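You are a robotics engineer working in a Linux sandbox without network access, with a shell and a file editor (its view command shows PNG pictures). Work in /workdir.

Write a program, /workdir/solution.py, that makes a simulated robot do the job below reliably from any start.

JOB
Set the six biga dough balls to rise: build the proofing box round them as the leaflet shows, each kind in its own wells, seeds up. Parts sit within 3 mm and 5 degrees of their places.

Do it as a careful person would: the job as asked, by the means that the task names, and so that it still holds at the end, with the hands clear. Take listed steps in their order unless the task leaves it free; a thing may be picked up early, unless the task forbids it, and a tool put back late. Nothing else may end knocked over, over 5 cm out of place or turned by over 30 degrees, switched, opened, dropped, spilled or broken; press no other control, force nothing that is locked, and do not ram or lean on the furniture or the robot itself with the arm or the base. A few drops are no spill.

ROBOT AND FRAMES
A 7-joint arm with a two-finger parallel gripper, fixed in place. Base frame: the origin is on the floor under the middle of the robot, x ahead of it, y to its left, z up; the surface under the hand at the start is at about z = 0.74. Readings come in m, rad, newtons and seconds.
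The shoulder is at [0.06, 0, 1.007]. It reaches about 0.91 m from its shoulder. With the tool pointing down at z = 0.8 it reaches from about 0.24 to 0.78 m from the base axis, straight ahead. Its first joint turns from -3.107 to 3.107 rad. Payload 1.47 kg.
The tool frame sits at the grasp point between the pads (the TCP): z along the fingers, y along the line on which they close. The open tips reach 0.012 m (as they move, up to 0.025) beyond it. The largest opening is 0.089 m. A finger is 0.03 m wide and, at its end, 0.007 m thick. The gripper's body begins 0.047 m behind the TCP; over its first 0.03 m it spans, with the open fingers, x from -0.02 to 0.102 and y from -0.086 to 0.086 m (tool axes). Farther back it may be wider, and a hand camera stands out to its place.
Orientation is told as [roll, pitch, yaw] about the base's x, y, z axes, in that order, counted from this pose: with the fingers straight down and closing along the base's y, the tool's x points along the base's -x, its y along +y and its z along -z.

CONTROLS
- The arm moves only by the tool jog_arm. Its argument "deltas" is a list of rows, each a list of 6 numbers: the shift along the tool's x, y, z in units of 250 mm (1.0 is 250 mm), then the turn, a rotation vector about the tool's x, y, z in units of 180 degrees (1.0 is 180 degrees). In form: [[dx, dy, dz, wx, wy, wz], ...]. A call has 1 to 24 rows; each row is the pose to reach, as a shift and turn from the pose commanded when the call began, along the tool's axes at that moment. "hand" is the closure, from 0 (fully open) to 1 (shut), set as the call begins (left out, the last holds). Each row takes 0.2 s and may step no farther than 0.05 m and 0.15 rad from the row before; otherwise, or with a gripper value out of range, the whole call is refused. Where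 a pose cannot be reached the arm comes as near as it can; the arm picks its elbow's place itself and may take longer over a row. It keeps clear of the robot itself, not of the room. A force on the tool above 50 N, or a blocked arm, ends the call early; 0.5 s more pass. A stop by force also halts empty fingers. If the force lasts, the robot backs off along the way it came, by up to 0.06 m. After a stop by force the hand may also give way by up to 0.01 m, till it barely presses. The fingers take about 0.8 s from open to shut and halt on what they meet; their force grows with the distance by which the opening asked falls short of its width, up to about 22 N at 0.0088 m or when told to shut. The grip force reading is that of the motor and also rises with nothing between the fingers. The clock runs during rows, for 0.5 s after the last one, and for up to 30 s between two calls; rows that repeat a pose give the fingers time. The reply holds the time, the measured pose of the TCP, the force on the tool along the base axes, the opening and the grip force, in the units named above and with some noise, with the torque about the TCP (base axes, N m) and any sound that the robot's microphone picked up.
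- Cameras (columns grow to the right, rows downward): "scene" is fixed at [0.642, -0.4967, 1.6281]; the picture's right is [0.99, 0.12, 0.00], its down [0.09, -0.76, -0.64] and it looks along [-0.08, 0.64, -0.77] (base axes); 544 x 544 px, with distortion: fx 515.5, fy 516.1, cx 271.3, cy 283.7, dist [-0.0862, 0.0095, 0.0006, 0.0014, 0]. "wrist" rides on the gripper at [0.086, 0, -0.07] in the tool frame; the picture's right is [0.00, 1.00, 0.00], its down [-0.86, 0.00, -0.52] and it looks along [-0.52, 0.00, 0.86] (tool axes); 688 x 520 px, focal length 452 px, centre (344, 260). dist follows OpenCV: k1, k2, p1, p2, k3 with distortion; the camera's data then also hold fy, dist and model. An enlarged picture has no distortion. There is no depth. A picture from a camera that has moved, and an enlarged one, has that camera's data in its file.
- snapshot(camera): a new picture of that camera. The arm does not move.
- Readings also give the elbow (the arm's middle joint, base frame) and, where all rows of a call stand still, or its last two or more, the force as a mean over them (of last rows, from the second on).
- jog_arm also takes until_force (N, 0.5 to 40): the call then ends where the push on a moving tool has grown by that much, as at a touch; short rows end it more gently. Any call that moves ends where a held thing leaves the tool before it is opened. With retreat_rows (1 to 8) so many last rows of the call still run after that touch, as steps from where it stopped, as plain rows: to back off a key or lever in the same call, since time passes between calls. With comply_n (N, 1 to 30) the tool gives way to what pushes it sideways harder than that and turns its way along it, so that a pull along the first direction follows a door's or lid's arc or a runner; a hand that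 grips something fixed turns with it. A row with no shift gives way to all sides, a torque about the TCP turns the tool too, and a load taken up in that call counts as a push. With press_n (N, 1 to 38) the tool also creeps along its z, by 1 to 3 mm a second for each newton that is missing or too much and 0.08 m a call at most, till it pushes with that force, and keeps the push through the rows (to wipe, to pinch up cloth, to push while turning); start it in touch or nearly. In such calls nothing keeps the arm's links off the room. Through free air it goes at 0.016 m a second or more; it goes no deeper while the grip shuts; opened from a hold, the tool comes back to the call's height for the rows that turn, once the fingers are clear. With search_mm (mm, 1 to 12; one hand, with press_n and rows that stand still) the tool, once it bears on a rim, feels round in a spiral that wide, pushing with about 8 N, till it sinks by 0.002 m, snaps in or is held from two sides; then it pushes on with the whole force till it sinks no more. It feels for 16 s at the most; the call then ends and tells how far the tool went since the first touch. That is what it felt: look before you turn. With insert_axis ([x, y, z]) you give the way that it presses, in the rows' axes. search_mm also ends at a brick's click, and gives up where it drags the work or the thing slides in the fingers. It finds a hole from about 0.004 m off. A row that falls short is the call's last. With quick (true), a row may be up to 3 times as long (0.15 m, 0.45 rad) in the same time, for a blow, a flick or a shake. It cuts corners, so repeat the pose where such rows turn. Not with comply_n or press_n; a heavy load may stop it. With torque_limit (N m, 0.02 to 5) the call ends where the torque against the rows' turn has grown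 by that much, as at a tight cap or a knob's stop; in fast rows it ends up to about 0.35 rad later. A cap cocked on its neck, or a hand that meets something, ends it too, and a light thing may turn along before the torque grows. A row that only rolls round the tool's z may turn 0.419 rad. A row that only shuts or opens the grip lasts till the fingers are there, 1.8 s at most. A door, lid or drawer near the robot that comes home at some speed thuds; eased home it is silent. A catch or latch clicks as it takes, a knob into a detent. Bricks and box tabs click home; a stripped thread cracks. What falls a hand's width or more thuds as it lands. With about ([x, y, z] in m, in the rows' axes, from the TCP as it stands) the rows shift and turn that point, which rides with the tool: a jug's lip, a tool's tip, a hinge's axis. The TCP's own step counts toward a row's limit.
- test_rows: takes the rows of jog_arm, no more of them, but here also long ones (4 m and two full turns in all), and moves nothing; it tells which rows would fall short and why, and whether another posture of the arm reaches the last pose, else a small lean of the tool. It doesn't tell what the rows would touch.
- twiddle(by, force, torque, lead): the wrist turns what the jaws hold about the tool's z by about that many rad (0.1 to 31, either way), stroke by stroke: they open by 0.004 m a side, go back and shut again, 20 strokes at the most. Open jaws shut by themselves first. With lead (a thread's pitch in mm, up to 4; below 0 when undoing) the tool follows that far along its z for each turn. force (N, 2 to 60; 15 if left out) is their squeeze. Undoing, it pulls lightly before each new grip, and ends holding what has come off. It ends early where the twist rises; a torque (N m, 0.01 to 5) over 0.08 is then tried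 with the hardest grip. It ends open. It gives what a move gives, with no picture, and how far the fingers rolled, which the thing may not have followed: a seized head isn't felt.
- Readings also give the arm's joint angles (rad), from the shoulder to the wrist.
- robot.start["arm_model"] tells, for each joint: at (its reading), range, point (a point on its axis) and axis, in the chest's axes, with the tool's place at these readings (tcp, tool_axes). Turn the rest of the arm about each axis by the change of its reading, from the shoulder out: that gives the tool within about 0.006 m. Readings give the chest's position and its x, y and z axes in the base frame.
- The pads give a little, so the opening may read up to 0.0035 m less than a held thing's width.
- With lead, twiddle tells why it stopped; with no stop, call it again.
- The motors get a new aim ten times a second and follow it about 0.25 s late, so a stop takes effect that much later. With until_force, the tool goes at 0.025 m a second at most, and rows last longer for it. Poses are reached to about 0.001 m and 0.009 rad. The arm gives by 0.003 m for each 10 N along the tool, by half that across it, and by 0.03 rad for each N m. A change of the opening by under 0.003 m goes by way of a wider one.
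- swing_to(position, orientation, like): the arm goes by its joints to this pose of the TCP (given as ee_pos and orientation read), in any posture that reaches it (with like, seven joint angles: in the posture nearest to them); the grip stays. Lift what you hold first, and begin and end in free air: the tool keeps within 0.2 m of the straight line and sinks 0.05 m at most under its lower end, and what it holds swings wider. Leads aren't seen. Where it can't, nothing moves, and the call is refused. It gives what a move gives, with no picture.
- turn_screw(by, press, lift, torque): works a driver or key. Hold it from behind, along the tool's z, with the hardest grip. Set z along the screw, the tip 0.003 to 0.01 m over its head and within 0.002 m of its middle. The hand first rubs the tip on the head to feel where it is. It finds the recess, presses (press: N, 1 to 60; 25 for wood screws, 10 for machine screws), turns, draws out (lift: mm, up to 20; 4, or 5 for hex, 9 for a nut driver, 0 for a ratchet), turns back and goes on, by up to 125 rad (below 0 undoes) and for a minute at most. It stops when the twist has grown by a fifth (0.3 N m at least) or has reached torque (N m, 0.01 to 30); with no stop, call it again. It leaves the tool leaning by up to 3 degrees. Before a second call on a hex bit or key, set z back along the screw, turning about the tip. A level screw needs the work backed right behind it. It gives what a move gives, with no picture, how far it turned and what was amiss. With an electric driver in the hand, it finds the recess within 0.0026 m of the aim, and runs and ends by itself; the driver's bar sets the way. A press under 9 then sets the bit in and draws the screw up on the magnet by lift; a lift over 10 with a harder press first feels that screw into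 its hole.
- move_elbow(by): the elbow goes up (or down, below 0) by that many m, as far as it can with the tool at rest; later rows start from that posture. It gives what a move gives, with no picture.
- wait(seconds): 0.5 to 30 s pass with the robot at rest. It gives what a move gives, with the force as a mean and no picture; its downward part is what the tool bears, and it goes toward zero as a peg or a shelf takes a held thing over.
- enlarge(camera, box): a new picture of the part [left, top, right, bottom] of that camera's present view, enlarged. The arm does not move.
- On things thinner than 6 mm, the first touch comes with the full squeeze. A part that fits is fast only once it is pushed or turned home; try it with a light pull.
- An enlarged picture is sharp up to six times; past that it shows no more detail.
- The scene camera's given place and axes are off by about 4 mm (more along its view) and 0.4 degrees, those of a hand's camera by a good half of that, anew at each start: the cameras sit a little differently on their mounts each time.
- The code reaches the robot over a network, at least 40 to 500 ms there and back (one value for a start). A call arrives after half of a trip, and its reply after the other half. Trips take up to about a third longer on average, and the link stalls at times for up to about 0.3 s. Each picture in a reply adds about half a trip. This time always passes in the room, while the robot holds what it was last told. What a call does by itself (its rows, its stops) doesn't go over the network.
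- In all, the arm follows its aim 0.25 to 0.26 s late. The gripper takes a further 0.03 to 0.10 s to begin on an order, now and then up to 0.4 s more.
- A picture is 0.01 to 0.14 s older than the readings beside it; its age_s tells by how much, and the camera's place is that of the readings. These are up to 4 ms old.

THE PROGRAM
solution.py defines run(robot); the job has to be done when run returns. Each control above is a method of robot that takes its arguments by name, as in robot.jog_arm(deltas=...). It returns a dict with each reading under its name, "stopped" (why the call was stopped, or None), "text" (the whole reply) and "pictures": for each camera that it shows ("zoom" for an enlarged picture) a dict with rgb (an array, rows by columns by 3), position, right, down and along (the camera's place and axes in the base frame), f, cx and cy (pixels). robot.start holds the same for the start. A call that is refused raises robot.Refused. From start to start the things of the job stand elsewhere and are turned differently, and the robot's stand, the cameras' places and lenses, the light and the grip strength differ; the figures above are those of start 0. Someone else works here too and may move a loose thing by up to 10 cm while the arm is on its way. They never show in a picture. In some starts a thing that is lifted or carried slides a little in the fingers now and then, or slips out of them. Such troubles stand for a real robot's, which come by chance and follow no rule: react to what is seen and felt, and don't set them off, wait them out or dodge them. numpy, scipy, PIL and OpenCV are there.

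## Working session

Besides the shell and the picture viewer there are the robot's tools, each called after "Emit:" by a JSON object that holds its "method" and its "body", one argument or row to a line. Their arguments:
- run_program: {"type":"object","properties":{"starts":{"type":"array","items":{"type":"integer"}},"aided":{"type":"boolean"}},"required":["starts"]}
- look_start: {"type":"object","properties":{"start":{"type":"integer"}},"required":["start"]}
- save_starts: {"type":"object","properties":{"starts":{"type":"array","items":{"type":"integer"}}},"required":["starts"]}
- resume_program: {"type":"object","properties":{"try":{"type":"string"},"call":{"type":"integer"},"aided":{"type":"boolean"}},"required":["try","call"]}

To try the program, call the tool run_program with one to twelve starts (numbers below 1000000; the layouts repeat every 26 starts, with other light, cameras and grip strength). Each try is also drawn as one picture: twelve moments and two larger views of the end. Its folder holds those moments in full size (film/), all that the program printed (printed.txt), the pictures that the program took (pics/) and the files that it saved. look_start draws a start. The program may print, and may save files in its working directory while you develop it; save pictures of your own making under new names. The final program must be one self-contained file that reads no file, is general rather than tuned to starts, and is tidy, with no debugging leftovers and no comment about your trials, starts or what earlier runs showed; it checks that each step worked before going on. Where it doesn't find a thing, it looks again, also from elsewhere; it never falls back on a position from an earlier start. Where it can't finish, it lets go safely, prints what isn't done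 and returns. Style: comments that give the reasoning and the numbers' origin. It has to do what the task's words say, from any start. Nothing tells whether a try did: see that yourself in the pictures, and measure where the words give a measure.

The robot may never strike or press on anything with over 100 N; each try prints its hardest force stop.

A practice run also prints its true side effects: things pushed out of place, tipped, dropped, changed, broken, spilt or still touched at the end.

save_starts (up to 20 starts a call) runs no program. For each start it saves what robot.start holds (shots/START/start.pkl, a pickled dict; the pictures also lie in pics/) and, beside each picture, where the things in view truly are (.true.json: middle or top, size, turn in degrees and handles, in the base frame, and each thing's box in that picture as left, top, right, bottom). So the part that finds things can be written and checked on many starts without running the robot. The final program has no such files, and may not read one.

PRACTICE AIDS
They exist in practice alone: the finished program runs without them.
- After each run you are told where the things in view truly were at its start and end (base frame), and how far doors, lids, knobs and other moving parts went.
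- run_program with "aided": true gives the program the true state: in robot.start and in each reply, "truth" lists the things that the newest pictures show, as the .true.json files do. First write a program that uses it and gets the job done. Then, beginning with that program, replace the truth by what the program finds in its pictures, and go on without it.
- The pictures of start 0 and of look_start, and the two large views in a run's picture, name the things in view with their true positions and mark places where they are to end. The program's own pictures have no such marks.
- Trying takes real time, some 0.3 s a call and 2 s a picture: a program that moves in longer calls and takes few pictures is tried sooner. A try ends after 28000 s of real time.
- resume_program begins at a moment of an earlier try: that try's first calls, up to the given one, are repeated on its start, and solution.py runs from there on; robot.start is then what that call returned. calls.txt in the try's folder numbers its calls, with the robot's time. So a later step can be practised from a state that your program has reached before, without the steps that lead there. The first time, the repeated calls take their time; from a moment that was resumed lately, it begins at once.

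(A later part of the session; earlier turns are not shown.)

View /workdir/v/a.png

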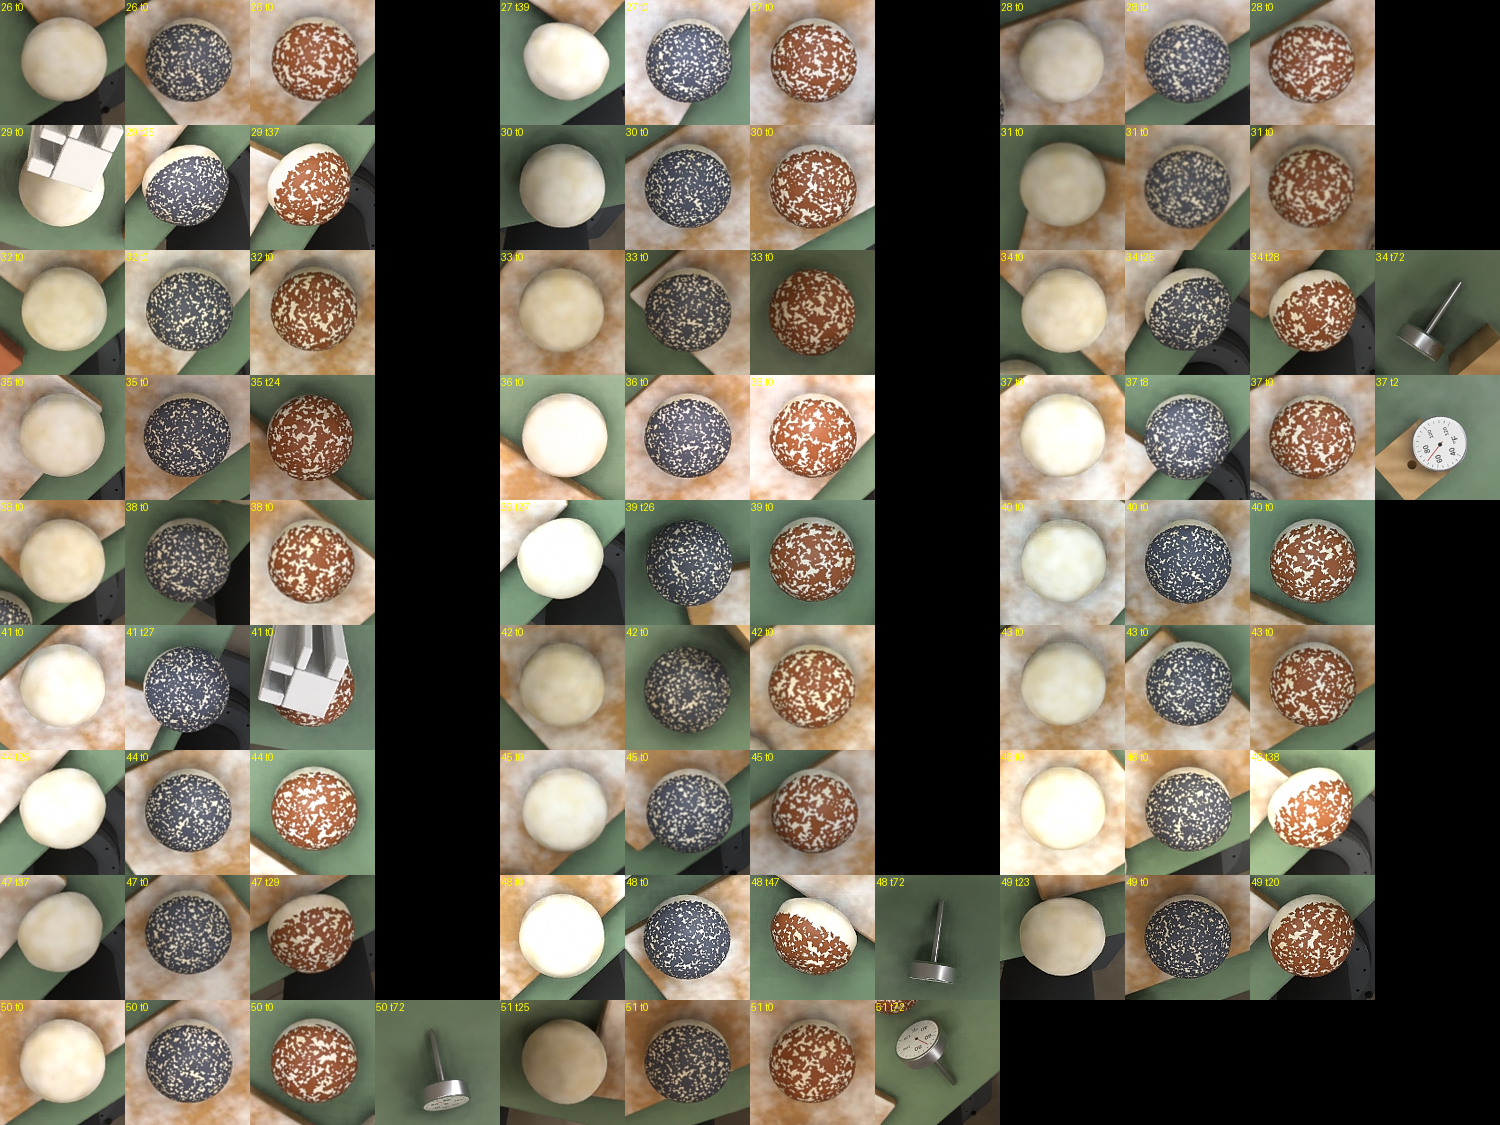

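```bash
cd /workdir && ls dev dev/src && wc -l dev/src/* && cat dev/src/10_geom.py dev/src/20_arm.py
```

```text
dev:
S.py
build.py
cal0.pkl
dl.py
explore_head.py
lg.sh
mont.py
res.py
rl.py
src
sv.py
t1.py
t10.py
t11.py
t12.py
t13.py
t14.py
t15.py
t16.py
t17.py
t18.py
t2.py
t3.py
t4.py
t5.py
t6.py
t7.py
t8.py
t9.py
x_aided.py
x_close.py
x_collect.py
x_debug.py
x_q.py
x_survey.py

dev/src:
10_geom.py
20_arm.py
30_shapes.py
40_parts.py
50_vision.py
60_kinds.py
70_cell.py
80_skills.py
90_job.py
   86 dev/src/10_geom.py
  174 dev/src/20_arm.py
  123 dev/src/30_shapes.py
   80 dev/src/40_parts.py
  187 dev/src/50_vision.py
   79 dev/src/60_kinds.py
  137 dev/src/70_cell.py
  225 dev/src/80_skills.py
   82 dev/src/90_job.py
 1173 total
import itertools

import cv2
import numpy as np
from scipy.spatial import ConvexHull
from scipy.spatial.transform import Rotation

MM = 1e-3
DEG = np.pi / 180
UP = np.array([0.0, 0.0, 1.0])
TABLE = 0.74                              # height of the table, from the robot's data sheet
FINGERS_DOWN = np.diag([-1.0, 1.0, -1.0])  # the tool's axes at orientation [0, 0, 0]


class Trouble(Exception):
    """A step did not work; the message says what was seen or felt."""


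# --------------------------------------------------------------------------------------
# Poses are 4 x 4 matrices
# --------------------------------------------------------------------------------------

def turn(vector):
    return cv2.Rodrigues(np.asarray(vector, float))[0]


def turn_vector(matrix):
    return Rotation.from_matrix(matrix[:3, :3]).as_rotvec()


def pose(position=(0, 0, 0), axes=np.eye(3)):
    result = np.eye(4)
    result[:3, :3], result[:3, 3] = axes, position
    return result


def level(x, y, z, yaw=0.0):
    return pose((x, y, z), turn(UP * yaw))


def inverse(p):
    return pose(-p[:3, :3].T @ p[:3, 3], p[:3, :3].T)


def apply(p, points):
    return np.asarray(points) @ p[:3, :3].T + p[:3, 3]


def shifted(p, by):
    return pose(p[:3, 3] + by, p[:3, :3])


def raised(p, by):
    return shifted(p, UP * by)


def at_height(p, z):
    return raised(p, z - p[2, 3])


def wrap(angle, period=2 * np.pi):
    return (angle + period / 2) % period - period / 2


def yaw_of(p):
    """Heading of a pose, taken from its y axis, which stays level when a tool is pitched."""
    return np.arctan2(-p[0, 1], p[1, 1])


def tilt_of(p):
    return np.arccos(np.clip(p[2, 2], -1, 1))


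def distance(a, b):
    return np.linalg.norm(a[:3, 3] - b[:3, 3])


def tool_axes(yaw, pitch=0.0):
    """Fingers down, camera looking towards yaw. Pitch raises the camera over the fingers."""
    return turn(UP * yaw) @ turn((0, pitch, 0)) @ FINGERS_DOWN


def unit(v):
    return v / np.maximum(np.linalg.norm(v, axis=-1, keepdims=True), 1e-12)


# --------------------------------------------------------------------------------------
# The arm
# --------------------------------------------------------------------------------------

FULL_GAP = 0.0888
SHIFT_STEP, TURN_STEP = 1 * MM, 0.009     # how finely the arm can be moved (data sheet)


def whole_steps(values, step):
    """Rounds to whole steps, a little towards zero so that noise causes no hunting."""
    return np.sign(values) * np.floor(np.abs(values) / step + 0.42) * step


def tip_depth(gap):
    """How far the finger tips stand beyond the TCP. The fingers swing on links, so the
    depth follows a circle through 12 mm (open) and 25 mm (nearly shut)."""
    return 0.0253 - 0.053 + np.sqrt(0.053 ** 2 - (gap / 2 - 0.0093) ** 2)


def tool_pose(reading):
    angles = Rotation.from_euler("xyz", reading["orientation"])
    return pose(reading["ee_pos"], angles.as_matrix() @ FINGERS_DOWN)


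class Arm:
    """Moves the tool to poses given in the base frame."""

    def __init__(self, robot):
        self.robot = robot
        self.reading = robot.start
        self.aim = self.tool               # the pose last commanded; jog rows count from it
        self.asked_gap = self.gap
        model = robot.start["arm_model"]
        chest = pose(robot.start["chest position"], np.transpose(robot.start["chest axes"]))
        self.rest = np.array(model["at"])
        self.rest_tool = pose(apply(chest, model["tcp"]), self.tool[:3, :3])
        self.pivots = apply(chest, model["point"])
        self.axes = unit(np.array(model["axis"]) @ chest[:3, :3].T)
        self.limits = np.array(model["range"])

    @property
    def tool(self):
        return tool_pose(self.reading)

    @property
    def gap(self):
        return self.reading["finger_gap"]

    @property
    def joints(self):
        return np.array(self.reading["joint angles"])

    def bearing(self, point):
        """Direction and distance of a point from the shoulder, seen from above."""
        d = np.asarray(point)[:2] - self.pivots[0, :2]
        return np.arctan2(d[1], d[0]), np.hypot(*d)

    def forward(self, joints):
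        """The tool's pose and the 6 x 7 Jacobian at these joint angles."""
        link, axes, pivots = np.eye(4), np.empty((7, 3)), np.empty((7, 3))
        for k, change in enumerate(joints - self.rest):
            axes[k], pivots[k] = link[:3, :3] @ self.axes[k], apply(link, self.pivots[k])
            r = turn(self.axes[k] * change)
            link = link @ pose(self.pivots[k] - r @ self.pivots[k], r)
        tool = link @ self.rest_tool
        return tool, np.vstack([np.cross(axes, tool[:3, 3] - pivots).T, axes.T])

    def posture(self, goal):
        """Joint angles for a pose with the elbow straight up, or None.

        Poses near the stretched arm (joint 4), the straight wrist (joint 6) or a joint's
        end count as out of reach, as small corrections are not possible there."""
        heading, _ = self.bearing(goal[:3, 3] - 0.25 * goal[:3, 2])
        q = np.array([heading, 0.4, 0, 1.6, 0, 1.2, wrap(heading - yaw_of(goal) - np.pi)])
        free = [0, 1, 3, 4, 5, 6]
        for _ in range(20):
            tool, jacobian = self.forward(q)
            error = np.r_[goal[:3, 3] - tool[:3, 3], turn_vector(goal @ inverse(tool))]
            if np.abs(error).max() < 3e-4:
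                q[6] = wrap(q[6])
                inside = (q > self.limits[:, 0] + 0.2) & (q < self.limits[:, 1] - 0.2)
                return q if inside.all() and q[3] > 0.6 and q[5] > 0.3 else None
            j = jacobian[:, free]
            step = np.linalg.solve(j.T @ j + 1e-5 * np.eye(6), j.T @ error)
            q[free] += step * min(1, 0.5 / np.abs(step).max())
        return None

    def jog(self, poses, **options):
        """Runs through the poses; returns why the robot stopped early, or None."""
        for first in range(0, len(poses), 20):
            part = poses[first:first + 20]
            local = [inverse(self.aim) @ p for p in part]
            rows = [np.r_[p[:3, 3] / 0.25, turn_vector(p) / np.pi].tolist() for p in local]
            self.reading = self.robot.jog_arm(deltas=rows, **options)
            start, self.aim = self.aim, part[-1]
            miss = inverse(self.aim) @ self.tool
            astray = np.linalg.norm(miss[:3, 3]) > 6 * MM or np.linalg.norm(turn_vector(miss)) > 0.05
            if self.reading["stopped"] or astray:
                # After a touch the robot aims at how far it got along its way; after any
                # other stop, at where it stands.
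                way = unit(self.aim[:3, 3] - start[:3, 3])
                got = shifted(start, way * (way @ (self.tool - start)[:3, 3]))
                self.aim = got if "row's line" in self.reading["text"] else self.tool
                return self.reading["stopped"] or "the arm fell short"
        return None

    @staticmethod
    def line(start, goal, step=0.04, spin=None):
        """Poses along the straight way to the goal, eased at both ends.

        spin is the turn about the vertical, where the short way round is not wanted."""
        spin = wrap(yaw_of(goal) - yaw_of(start)) if spin is None else spin
        lean = turn_vector(turn(-UP * spin) @ goal[:3, :3] @ start[:3, :3].T)
        rows = max(distance(start, goal) / step, (abs(spin) + np.linalg.norm(lean)) / 0.14)
        speeds = np.ones(max(int(np.ceil(rows)), 1))
        if len(speeds) > 2:
            speeds = np.r_[0.5, speeds[1:], 0.5]
        return [pose(start[:3, 3] + s * (goal[:3, 3] - start[:3, 3]),
                     turn(UP * spin * s) @ turn(lean * s) @ start[:3, :3])
                for s in np.cumsum(speeds) / speeds.sum()]

    def move(self, *corners, step=0.04, spin=None):
        """Straight moves through free air. Each corner's row is repeated, so that the arm
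        comes to rest there and does not cut it."""
        stop = self.jog([p for start, goal in zip((self.aim, *corners), corners)
                         for p in self.line(start, goal, step, spin) + [goal]])
        if stop:
            raise Trouble(f"a move ended early ({stop})")

    def settle(self, goal, point=(0, 0, 0)):
        """Brings a point that rides with the tool, and the tool's axes, as near to goal as the
        drives allow. They move in whole steps, so the aim is changed by whole steps too."""
        for _ in range(3):
            spin = whole_steps(turn_vector(goal @ inverse(self.tool)), TURN_STEP)
            turned = pose(self.tool[:3, 3], turn(spin) @ self.tool[:3, :3])
            shift = whole_steps(apply(goal, point) - apply(turned, point), SHIFT_STEP)
            note("settle", (apply(goal, point) - apply(self.tool, point)) / MM, turn_vector(goal @ inverse(self.tool)) / MM)
            if not (spin.any() or shift[:2].any() or abs(shift[2]) > SHIFT_STEP):
                break
            self.move(pose(self.aim[:3, 3] + shift, turn(spin) @ self.aim[:3, :3]))

    def feel(self):
        """The mean force and torque on the tool at rest."""
        self.jog([self.aim] * 3)
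        return np.r_[self.reading["force"], self.reading["moment"]]

    def spin_to(self, goal):
        """The turn about the vertical that keeps the last joint inside its range."""
        q = self.posture(goal)
        if q is None:
            raise Trouble("a pose is out of reach")
        short = wrap(yaw_of(goal) - yaw_of(self.aim))
        swept = self.bearing(goal[:3, 3])[0] - self.bearing(self.aim[:3, 3])[0]
        wanted = swept - (q[6] - self.joints[6])
        return wanted + wrap(short - wanted)

    def swing(self, goal):
        """A move by the joints, which also brings the elbow back up."""
        q = self.posture(goal)
        if q is None:
            raise Trouble("a pose is out of reach")
        angles = Rotation.from_matrix(goal[:3, :3] @ FINGERS_DOWN).as_euler("xyz")
        self.reading = self.robot.swing_to(position=goal[:3, 3].tolist(),
                                           orientation=angles.tolist(), like=q.tolist())
        self.aim = goal
        if self.reading["stopped"] or distance(self.tool, goal) > 4 * MM:
            self.aim = self.tool
            raise Trouble(f"a swing ended early ({self.reading['stopped']})")

    def set_gap(self, gap):
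        self.asked_gap = max(gap, 0)
        self.jog([self.aim], hand=float(np.clip(1 - gap / FULL_GAP, 0, 1)))
```

```bash
cd /workdir && cat dev/src/30_shapes.py dev/src/40_parts.py
```

```text
# --------------------------------------------------------------------------------------
# Shapes
# --------------------------------------------------------------------------------------

def along(a, b, spacing):
    """Evenly spaced points between a and b, half a space in from the ends."""
    count = max(int(round(np.linalg.norm(b - a) / spacing)), 1)
    return a + ((np.arange(count) + 0.5) / count)[:, None] * (b - a)


class Solid:
    """A convex body, with points along its edges from which its outline is chosen."""

    def __init__(self, corners):
        self.corners = np.asarray(corners, float)
        hull = ConvexHull(self.corners)
        self.faces = self.corners[hull.simplices]
        self.planes = np.unique(hull.equations.round(7), axis=0)
        self.middle = self.corners.mean(0)
        self.radius = np.linalg.norm(self.corners - self.middle, axis=1).max()
        rows = []
        for face, neighbours in enumerate(hull.neighbors):
            for k, other in enumerate(neighbours):
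                n1, n2 = hull.equations[[face, other], :3]
                if other > face and n1 @ n2 < 0.99999:
                    a, b = np.delete(self.faces[face], k, axis=0)
                    rows += [(p, unit(b - a), n1, n2) for p in along(a, b, 1.5 * MM)]
        self.edges = np.array(rows)

    def outline(self, eye):
        """Rows of (point, tangent, outward direction) on the outline seen from eye."""
        point, tangent, n1, n2 = self.edges.transpose(1, 0, 2)
        sight = eye - point
        rim = (np.sum(n1 * sight, 1) > 0) != (np.sum(n2 * sight, 1) > 0)
        return np.stack([point, tangent, n1 + n2], 1)[rim]

    def entry(self, eye, points):
        """Where the rays from eye to the points enter: 1 at the point, inf for a miss."""
        rays, result = points - eye, np.full(len(points), np.inf)
        near = np.linalg.norm(np.cross(unit(rays), self.middle - eye), axis=1) < self.radius
        height = self.planes[:, :3] @ eye + self.planes[:, 3]
        rate = rays[near] @ self.planes[:, :3].T
        t = -height / np.where(np.abs(rate) < 1e-12, 1e-12, rate)
        enter = np.where(rate <= -1e-12, t, 0).max(1)
        leave = np.where(rate > -1e-12, t, np.inf).min(1)
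        result[near] = np.where(enter < leave, enter, np.inf)
        return result

    def surface(self, spacing):
        """Points all over the surface."""
        points = []
        for a, b, c in self.faces:
            n = int(max(np.linalg.norm([b - a, c - a, c - b], axis=1)) / spacing) + 1
            i, j = np.triu_indices(n + 1)
            points.append(a + np.outer(i / n, b - a) + np.outer(1 - j / n, c - a))
        points = np.vstack(points)
        return points[np.unique((points / spacing).round(), axis=0, return_index=True)[1]]


def block(x, y, z, bevel=0.0):
    """A box from three (low, high) pairs in mm."""
    corners = np.array(list(itertools.product(x, y, z)), float)
    inward = bevel * np.sign(corners.mean(0) - corners)
    return Solid(np.vstack([corners + inward * (1 - axis) for axis in np.eye(3)]) * MM)


def lathe(profile, sides=32, x=0.0, y=0.0):
    """A round body from (radius, height) pairs in mm."""
    return Solid(np.array([(*p, z) for r, z in profile for p in circle(r, x, y, sides)]) * MM)


def marked(corners, z, sign=1, closed=True):
    """Edge points of a level polygon (mm). With sign 1 the polygon's left side, its inside
    when it runs anticlockwise, is the brighter one."""
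    corners = np.array([(x, y, z) for x, y in corners]) * MM
    ends = np.roll(corners, -1, 0) if closed else corners[1:]
    return np.array([(p, unit(b - a), sign * np.cross(unit(b - a), UP))
                     for a, b in zip(corners, ends) for p in along(a, b, 1.5 * MM)])


def rectangle(x, y):
    (x0, x1), (y0, y1) = sorted(x), sorted(y)
    return [(x0, y0), (x1, y0), (x1, y1), (x0, y1)]


def circle(radius, x=0.0, y=0.0, sides=48):
    angles = np.arange(sides) * 2 * np.pi / sides
    return np.c_[x + radius * np.cos(angles), y + radius * np.sin(angles)]


class Shape:
    """What a part looks like and how much room it takes.

    solids give its outline; marks are further edges on it; colour is the mix of R, G and B
    that is higher on the part than beside it (None: any change of colour is an edge)."""

    def __init__(self, solids, colour, marks=(), outlined=True, bulk=(), rough=0.2, spacing=3):
        self.solids, self.outlined, self.rough = solids, outlined, rough * MM
        self.colour = None if colour is None else np.array(colour, np.float32)
        self.marks = np.vstack(marks) if len(marks) else np.zeros((0, 3, 3))
        self.cloud = np.vstack([s.surface(spacing * MM) for s in [*solids, *bulk]])
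        self.box = np.array([self.cloud.min(0), self.cloud.max(0)])
        self.corners = np.array(list(itertools.product(*self.box.T)))

    def entry(self, eye, points):
        return np.min([s.entry(eye, points) for s in self.solids], axis=0)

    def edges(self, eye):
        """The edges that can be seen from eye (given in the part's own frame)."""
        rows = self.marks
        if self.outlined:
            outline = np.vstack([s.outline(eye) for s in self.solids])
            point, tangent, outward = outline.transpose(1, 0, 2)
            side = unit(np.cross(tangent, point - eye))
            side *= np.sign(np.sum(side * outward, 1))[:, None]
            # An outline counts only where the part does not go on beside it.
            alone = np.isinf(np.minimum(self.entry(eye, point + 0.3 * MM * side),
                                        self.entry(eye, point + 1.5 * MM * side)))
            rows = np.vstack([rows, np.stack([point, tangent, side], 1)[alone]])
        reach = np.linalg.norm(rows[:, 0] - eye, axis=1)
        return rows[(1 - self.entry(eye, rows[:, 0])) * reach < 1.0 * MM]


# Sizes in mm, measured on the parts with the hand's camera. Each part's origin is the
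# middle of its underside, with x along its length.
CORNERS = ((1, 1), (-1, 1), (-1, -1), (1, -1))
PLATE_TOP, POST_TOP = 20.0, 118.0


def mirrored(x, y):
    """A rectangle of the first quadrant, repeated in all four."""
    return [(sx * np.array(x), sy * np.array(y)) for sx, sy in CORNERS]


def make_base():
    """Plate and posts. Each post has two slots between thin lips."""
    tops = (mirrored((109.5, 123), (79.5, 93))
            + mirrored((102.5, 109.5), (79.5, 82.3)) + mirrored((102.5, 109.5), (88.7, 93))
            + mirrored((109.5, 112.3), (72.5, 79.5)) + mirrored((118.7, 123), (72.5, 79.5)))
    solids = [block((-123, 123), (-93, 93), (0, PLATE_TOP), 1.3)]
    solids += [block(x, y, (PLATE_TOP, POST_TOP)) for x, y in tops]
    rim = [(102.5, 93), (102.5, 88.7), (109.5, 88.7), (109.5, 82.3), (102.5, 82.3),
           (102.5, 79.5), (109.5, 79.5), (109.5, 72.5), (112.3, 72.5), (112.3, 79.5),
           (118.7, 79.5), (118.7, 72.5), (123, 72.5), (123, 93)]
    marks = [marked(np.array(rim) * (sx, sy), POST_TOP, sx * sy) for sx, sy in CORNERS]
    seat = [(84.5, 38.5), (101, 38.5), (101, 61.5), (84.5, 61.5), (84.5, 57.7), (97, 57.7),
            (97, 42.3), (84.5, 42.3)]
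    corner = [(61, 12), (65, 12), (65, 32), (45, 32), (45, 28), (61, 28)]
    for (rim, top), (sx, sy) in itertools.product(((seat, 29.7), (corner, 25.7)), CORNERS):
        marks.append(marked(np.array(rim) * (sx, sy), top, sx * sy))
    marks.append(marked(rectangle((-123.2, 123.2), (-93.2, 93.2)), PLATE_TOP - 1.3))
    return Shape(solids, (0.5, 0, 0.5), marks, outlined=False)


def make_pan():
    """A floor, a thin wall, and a ring round each well. The metal mirrors the room, so only
    the flat tops of wall and rings, which are always bright, are used as edges."""
    solids = [block((-101, 101), (-71, 71), (0, 3))]
    for s in (1, -1):
        solids += [block((-100, 100), (s * 71, s * 73), (0, 23.7)),
                   block((s * 101, s * 103), (-70, 70), (0, 23.7))]
    marks = []
    for out, sign in ((2.1, 1), (-0.1, -1)):
        for s in (1, -1):
            marks += [marked(s * np.array([(88, 71 + out), (-88, 71 + out)]), 23.7, sign, False),
                      marked(s * np.array([(101 + out, -58), (101 + out, 58)]), 23.7, sign, False)]
    for x, y in itertools.product((-WELL_X, 0, WELL_X), (-WELL_Y, WELL_Y)):
        solids.append(lathe([(28, 3), (28, 8.4)], 12, x, y))
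        marks += [marked(circle(27.9, x, y), 8.4), marked(circle(25.9, x, y), 8.4, -1)]
    return Shape(solids, GREY, marks, outlined=False)


def make_pane(length):
    """The blue frame; the glass in it can hardly be seen."""
    x, y = length / 2, (-2.5, 2.5)
    return Shape([block((-x, x), y, (0, 11)), block((-x, x), y, (87, 98)),
                  block((-x, 11 - x), y, (0, 98)), block((x - 11, x), y, (0, 98))], BLUE)


def make_lid():
    """The blue frame and the knob. A lip 9 mm deep under the frame drops into the box."""
    bars = [block((-123, 123), (s * 73, s * 93), (9, 13.7)) for s in (1, -1)]
    bars += [block((s * 103, s * 123), (-93, 93), (9, 13.7)) for s in (1, -1)]
    return Shape(bars, BLUE, bulk=[block((-109, 109), (-79, 79), (0, 13)),
                                   lathe([(17.2, 13), (17.2, KNOB_TOP)])])


WELL_X, WELL_Y, WELL_FLOOR, KNOB_TOP = 64.2, 33.0, 3.0, 37.0
GREY, BLUE = (0.33, 0.33, 0.33), (-1, 0, 1)
BASE, PAN, LID = make_base(), make_pan(), make_lid()
LONG_PANE, SHORT_PANE = make_pane(217), make_pane(157)
TILE = Shape([block((-60, 60), (-27, 27), (0, 17), 0.9)], (1, -1, 0), rough=0.3)
RAIL = Shape([block((-96, 96), (-7, 7), (0, 20), 0.6)], (1, 0, -1))
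BALL = Shape([lathe([(16.5, 0), (21.8, 4), (24.2, 9), (24.8, 14), (24, 20), (20.8, 27),
                     (15.3, 32.5), (8, 35.7), (1, 36.5)])], None, rough=0.6)
THERMOMETER = Shape([lathe([(2.5, 0), (2.5, 58)], 12), lathe([(21, 58), (21, 71)])], None,
                    [marked(circle(19), 71.5)])
BLOCK = Shape([block((-24, 24), (-24, 24), (0, 65))], (1, -1, 0))
BOARD = Shape([block((-120, 120), (-77.5, 77.5), (0, 12))], (1, -1, 0))
LEAFLET = Shape([Solid(np.array([(x, y, z) for x in (-210, 210)
                                 for y, z in ((-96, 0), (38, 265), (96, 0))]) * MM)],
                (1, -1, 1), spacing=8)
```

```bash
cd /workdir && cat dev/src/50_vision.py dev/src/60_kinds.py
```

```text
# --------------------------------------------------------------------------------------
# Pictures, and fitting shapes to them
# --------------------------------------------------------------------------------------

def hand_boxes(gap):
    """The hand as (low corner, high corner) boxes in the tool frame, in m."""
    g, tip = gap / 2 / MM, tip_depth(gap) / MM
    spread = 52 + 34 * gap / FULL_GAP
    boxes = []
    for s in (1, -1):
        boxes += [((-16, 16), (s * g, s * (g + 7.5)), (tip - 41, tip)),             # pad
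                  ((-9, 9), (s * g, s * (g + 14.5)), (tip - 41, tip - 8.5)),        # its back
                  ((-14, 14), (s * g, s * (g + 19)), (tip - 56, tip - 40)),         # knuckle
                  ((-10, 10), (s * g, s * (g + 36)), (-60, tip - 52))]              # link
    boxes += [((-10, 10), (-spread, spread), (-95, tip - 59)),                      # outer links
              ((-28, 28), (-53, 53), (-100, -47)), ((-42, 42), (-55, 55), (-290, -100)),
              ((28, 112), (-15, 15), (-128, -66)),                                  # camera
              ((-56, -28), (-18, 18), (-124, -83))]                                 # rear box
    return np.sort(np.array(boxes, float), axis=2).transpose(0, 2, 1) * MM


class Lens:
    """The correction from a camera's reported pose to its true one."""

    def __init__(self):
        self.fix = np.eye(4)


class View:
    """One picture, with the camera's pose and the hand's at that moment."""

    def __init__(self, reading, camera, lens):
        picture = reading["pictures"][camera]
        self.lens, self.tool, self.gap = lens, tool_pose(reading), reading["finger_gap"]
        self.rgb = cv2.GaussianBlur(picture["rgb"].astype(np.float32), (0, 0), 0.6)
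        axes = np.column_stack([picture["right"], picture["down"], picture["along"]])
        self.reported = pose(picture["position"], Rotation.from_matrix(axes).as_matrix())
        self.focal = np.array([picture["f"], picture.get("fy", picture["f"])])
        self.centre = np.array([picture["cx"], picture["cy"]]) - 0.5
        self.size = np.array(self.rgb.shape[1::-1])
        self.load = []                      # (shape, pose) of what the hand holds
        self.free = np.ones(self.rgb.shape[:2], np.uint8)
        for low, high in hand_boxes(self.gap)[:8]:
            corners = list(itertools.product(*zip(low - 1.5 * MM, high + 1.5 * MM)))
            pixels, depth = self.project(apply(self.tool, corners))
            if depth.min() > 0:
                cv2.fillConvexPoly(self.free, cv2.convexHull(pixels.astype(np.int32)), 0)

    @property
    def camera(self):
        return self.reported @ self.lens.fix

    @property
    def eye(self):
        return self.camera[:3, 3]

    def project(self, points):
        local = apply(inverse(self.camera), points)
        depth = local[..., 2]
        return self.centre + self.focal * local[..., :2] / np.maximum(depth, 1e-3)[..., None], depth

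    def on_level(self, pixels, z):
        """The points at height z that the pixels show."""
        flat = (np.asarray(pixels, float) - self.centre) / self.focal
        rays = np.concatenate([flat, np.ones_like(flat[..., :1])], -1) @ self.camera[:3, :3].T
        return self.eye + rays * ((z - self.eye[2]) / rays[..., 2:])

    def shows(self, points, border=3):
        """Which points lie in the picture and not behind a finger."""
        pixels, depth = self.project(points)
        good = (depth > 0.02) & ((pixels > border) & (pixels < self.size - 1 - border)).all(-1)
        u, v = pixels[good].round().astype(int).T
        good[good] = self.free[v, u] > 0
        return good


def sample(image, pixels):
    pixels = pixels.astype(np.float32)
    return cv2.remap(image, pixels[..., 0], pixels[..., 1], cv2.INTER_LINEAR,
                     borderMode=cv2.BORDER_REPLICATE)


def visible_edges(view, shape, where, hiding):
    """The shape's edge points that the view shows; hiding lists (shape, pose) in the way."""
    rows = shape.edges(apply(inverse(where), view.eye))
    rows = rows[view.shows(apply(where, rows[:, 0]))]
    rows = rows[::len(rows) // 700 + 1]
    for other, place in [*hiding, *view.load]:
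        if len(rows):
            back = inverse(place)
            rows = rows[other.entry(apply(back, view.eye), apply(back @ where, rows[:, 0])) > 0.995]
    return rows


def find_edges(view, shape, where, rows, window):
    """Looks across each expected edge, within window pixels, for the steepest step.

    Returns the pixels found, the outward normals and the steps' strengths (0 for none)."""
    points = apply(where, rows[:, 0])
    pixels = view.project(points)[0]
    tangent, outward = (view.project(points + 1e-4 * rows[:, k] @ where[:3, :3].T)[0] - pixels
                        for k in (1, 2))
    tangent = unit(tangent)
    normal = tangent[:, ::-1] * (1, -1)
    normal *= np.where(np.sum(normal * outward, 1) < 0, -1, 1)[:, None]
    offsets = np.arange(-window - 1, window + 1.01, 0.5)
    across = pixels[:, None] + offsets[:, None] * normal[:, None]
    profile = sum(sample(view.rgb, across + k * tangent[:, None]) for k in (-1.2, 0, 1.2)) / 3
    fall = profile[:, :-2] - profile[:, 2:]
    fall = np.linalg.norm(fall, axis=2) if shape.colour is None else fall @ shape.colour
    left, middle, right = fall[:, :-2], fall[:, 1:-1], fall[:, 2:]
    offsets = offsets[2:-2]
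    peaks = np.where((middle >= left) & (middle > right), np.maximum(middle, 0), 0)
    best = np.argmax(peaks * np.exp(-0.7 * (offsets / window) ** 2), axis=1)
    index = np.arange(len(rows)), best
    bend = np.minimum(left[index] - 2 * middle[index] + right[index], -1e-6)
    found = offsets[best] + 0.5 * np.clip(0.5 * (left[index] - right[index]) / bend, -0.5, 0.5)
    return pixels + found[:, None] * normal, normal, peaks[index]


FLAT = np.array([1, 1, 0, 0, 0, 1.0])     # a thing on a level surface shifts and turns only
WEAKEST_EDGE = 2.5                        # grey levels per pixel; the grain stays below it


class Fit:
    """A pose fitted to pictures. found tells for each edge point in view whether an edge lay
    within a pixel or so of its place, lengthwise whether that edge runs along the part."""

    def __init__(self, where, found=np.zeros(0, bool), lengthwise=np.zeros(0, bool)):
        self.where, self.count = where, len(found)
        self.support = found.sum() / max(len(found), 1)
        # A part that has slid along its length still matches its long edges, so both sorts
        # of edge must be found before its place is trusted.
        self.firm = min(found[sort].sum() / max(sort.sum(), 8) for sort in (lengthwise, ~lengthwise))


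def fit(shape, where, views, slack, reach, hiding=(), frame=None, lens_slack=(0,) * 6):
    """Moves a shape until its edges lie on those in the views, first looking reach (m) far.

    slack holds how far it may be from the first guess, as three shifts (m) and three turns
    (rad) along the axes of frame; a 0 holds that direction. With lens_slack the camera's
    mounting is fitted too."""
    frame = pose(where[:3, 3]) if frame is None else frame
    slack = np.r_[slack, lens_slack]
    free, lens = slack > 0, views[0].lens
    first, first_fix, state = where, lens.fix, np.zeros(12)
    for number, share in enumerate((1, 0.7, 0.45, 0.25, 0, 0)):
        if number % 2 == 0:
            edges = [visible_edges(view, shape, where, hiding) for view in views]
        matches, strength, window = [], [], []
        for view, rows in zip(views, edges):
            if len(rows):
                # Errors count in pixels, or in the shape's own roughness where that is more.
                scale = view.focal[0] / np.median(view.project(apply(where, rows[:, 0]))[1])
                least = max(1.0, shape.rough * scale)
                wide = max(share * reach * scale, 2 * least)
                pixels, normal, step = find_edges(view, shape, where, rows, wide)
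                matches.append((view, rows[:, 0], pixels, normal / least))
                strength, window = np.r_[strength, step], np.r_[window, [wide / least] * len(rows)]
        if not matches:
            lens.fix = first_fix
            return Fit(first)
        weight = (strength > WEAKEST_EDGE) * np.minimum(strength / (np.median(strength) + 1), 1)
        for cut in (window, window * 0.7, np.maximum(window * 0.5, 1.2)):
            errors, jacobians = [], []
            for view, local, pixels, normal in matches:
                points = apply(where, local)
                seen = apply(inverse(view.camera), points)
                errors.append(np.sum(normal * (pixels - view.project(points)[0]), 1))
                pull = normal * view.focal / seen[:, 2:]
                pull = np.c_[pull, -np.sum(pull * seen[:, :2], 1) / seen[:, 2]]
                in_frame = pull @ view.camera[:3, :3].T @ frame[:3, :3]
                lever = apply(inverse(frame), points) - state[:3]
                jacobians.append(np.c_[in_frame, np.cross(lever, in_frame),
                                       -pull, -np.cross(seen, pull)])
            error, jacobian = np.concatenate(errors), np.vstack(jacobians)[:, free]
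            # Neighbouring edge points share their errors, so each counts for little.
            w = 0.3 * weight * np.maximum(1 - (error / cut) ** 2, 0) ** 2
            prior = 1 / slack[free] ** 2
            state[free] += np.linalg.solve(jacobian.T @ (w[:, None] * jacobian) + np.diag(prior),
                                           jacobian.T @ (w * error) - prior * state[free])
            where = frame @ pose(state[:3], turn(state[3:6])) @ inverse(frame) @ first
            lens.fix = first_fix @ pose(state[6:9], turn(state[9:]))
    lengthwise = np.abs(np.vstack(edges)[:, 1, 0]) > 0.7
    return Fit(where, (np.abs(error) < 1.2) & (weight > 0), lengthwise)


# --------------------------------------------------------------------------------------
# Kinds of things, and how each is held
# --------------------------------------------------------------------------------------

class Grip:
    """A way to hold a part: the tool's pose in the part's frame, and the width held.

    The pads' middle line runs through point, and the tips end that far beyond it (mm)."""

    def __init__(self, point, beyond, width, yaw, pitch=0, cost=0.0):
        axes = tool_axes(yaw * DEG, pitch * DEG)
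        self.width, self.cost = width * MM, cost
        depth = beyond * MM - tip_depth(self.width)
        self.tool = pose(np.array(point) * MM + depth * axes[:, 2], axes)


def end_grips(offset, heights, width):
    """Grips across a long part, so far from its middle that the camera sees one end."""
    return [Grip((-s * offset, 0, z), 0, width, 90 - 90 * s, cost=0.1 * (z - heights[0]))
            for s in (1, -1) for z in heights]


class Kind:
    """turns: how many turns about its z leave it the same. entry: how deep it goes into its
    seat (mm). The slacks tell how far a picture may correct its pose at rest and in the hand,
    in mm and mrad."""

    def __init__(self, name, shape, grips=(), turns=2, entry=0,
                 rest_slack=(8, 8, 1, 2, 2, 80), hand_slack=(4, 0.7, 3, 8, 60, 8)):
        self.name, self.shape, self.grips, self.entry = name, shape, grips, entry * MM
        self.turns = [level(0, 0, 0, 2 * np.pi * k / turns) for k in range(turns)]
        self.rest_slack, self.hand_slack = np.array(rest_slack) * MM, np.array(hand_slack) * MM


class Thing:
    def __init__(self, kind, where):
        self.kind, self.where = kind, where
        self.host = None                    # the thing that it has been set in or on

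    @property
    def cloud(self):
        return apply(self.where, self.kind.shape.cloud)


def ball_kind(name):
    grips = [Grip((0, 0, 16), 3, 48, yaw, pitch)
             for yaw in range(0, 360, 15) for pitch in (0, 12, 24, 36, -12, -24)]
    return Kind(name, BALL, grips, turns=24,
                rest_slack=(8, 8, 8, 0, 0, 0), hand_slack=(4, 1, 3, 0, 0, 0))


def pane_kind(name, shape, offset):
    return Kind(name, shape, end_grips(offset, [80], 5), entry=98,
                rest_slack=(8, 8, 1, 20, 4, 80))


K_BASE = Kind("proofing box base", BASE)
K_TILE = Kind("terracotta warming tile", TILE, end_grips(0, [5, 8], 54), entry=6)
K_RAIL = Kind("wooden rail", RAIL, end_grips(24, [8, 10, 12], 14), entry=10)
K_PAN = Kind("roll pan", PAN, [Grip((x, s * 72, 11), 0, 2, yaw, cost=abs(x) / 30)
                               for x in (0, -25, 25) for s in (1, -1) for yaw in (0, 180)],
             hand_slack=(4, 1.5, 3, 60, 40, 15))
FLOURED, POPPY, FLAX = (ball_kind(f"{name} dough ball")
                        for name in ("floured", "poppy seed", "flax seed"))
K_LONG = pane_kind("long side pane", LONG_PANE, 36)
K_SHORT = pane_kind("short side pane", SHORT_PANE, 6)
K_LID = Kind("proofing box lid", LID, [Grip((0, 0, 20), 0, 34.4, yaw, cost=0.3 * (yaw % 180 == 0))
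                                       for yaw in range(0, 360, 90)],
             entry=9, hand_slack=(4, 1, 3, 20, 60, 60))
K_THERMOMETER = Kind("dial thermometer", THERMOMETER,
                     [Grip((0, 0, 65), 7, 42, yaw, -lean) for yaw in range(0, 360, 15)
                      for lean in (0, 15, 27, 36, 45, 60, 75, 90, 105)],
                     turns=24, entry=58, rest_slack=(8, 8, 4, 150, 150, 150),
                     hand_slack=(4, 1, 4, 40, 150, 40))
K_BLOCK = Kind("thermometer block", BLOCK)
K_BOARD = Kind("floured board", BOARD)
K_LEAFLET = Kind("leaflet", LEAFLET)
```

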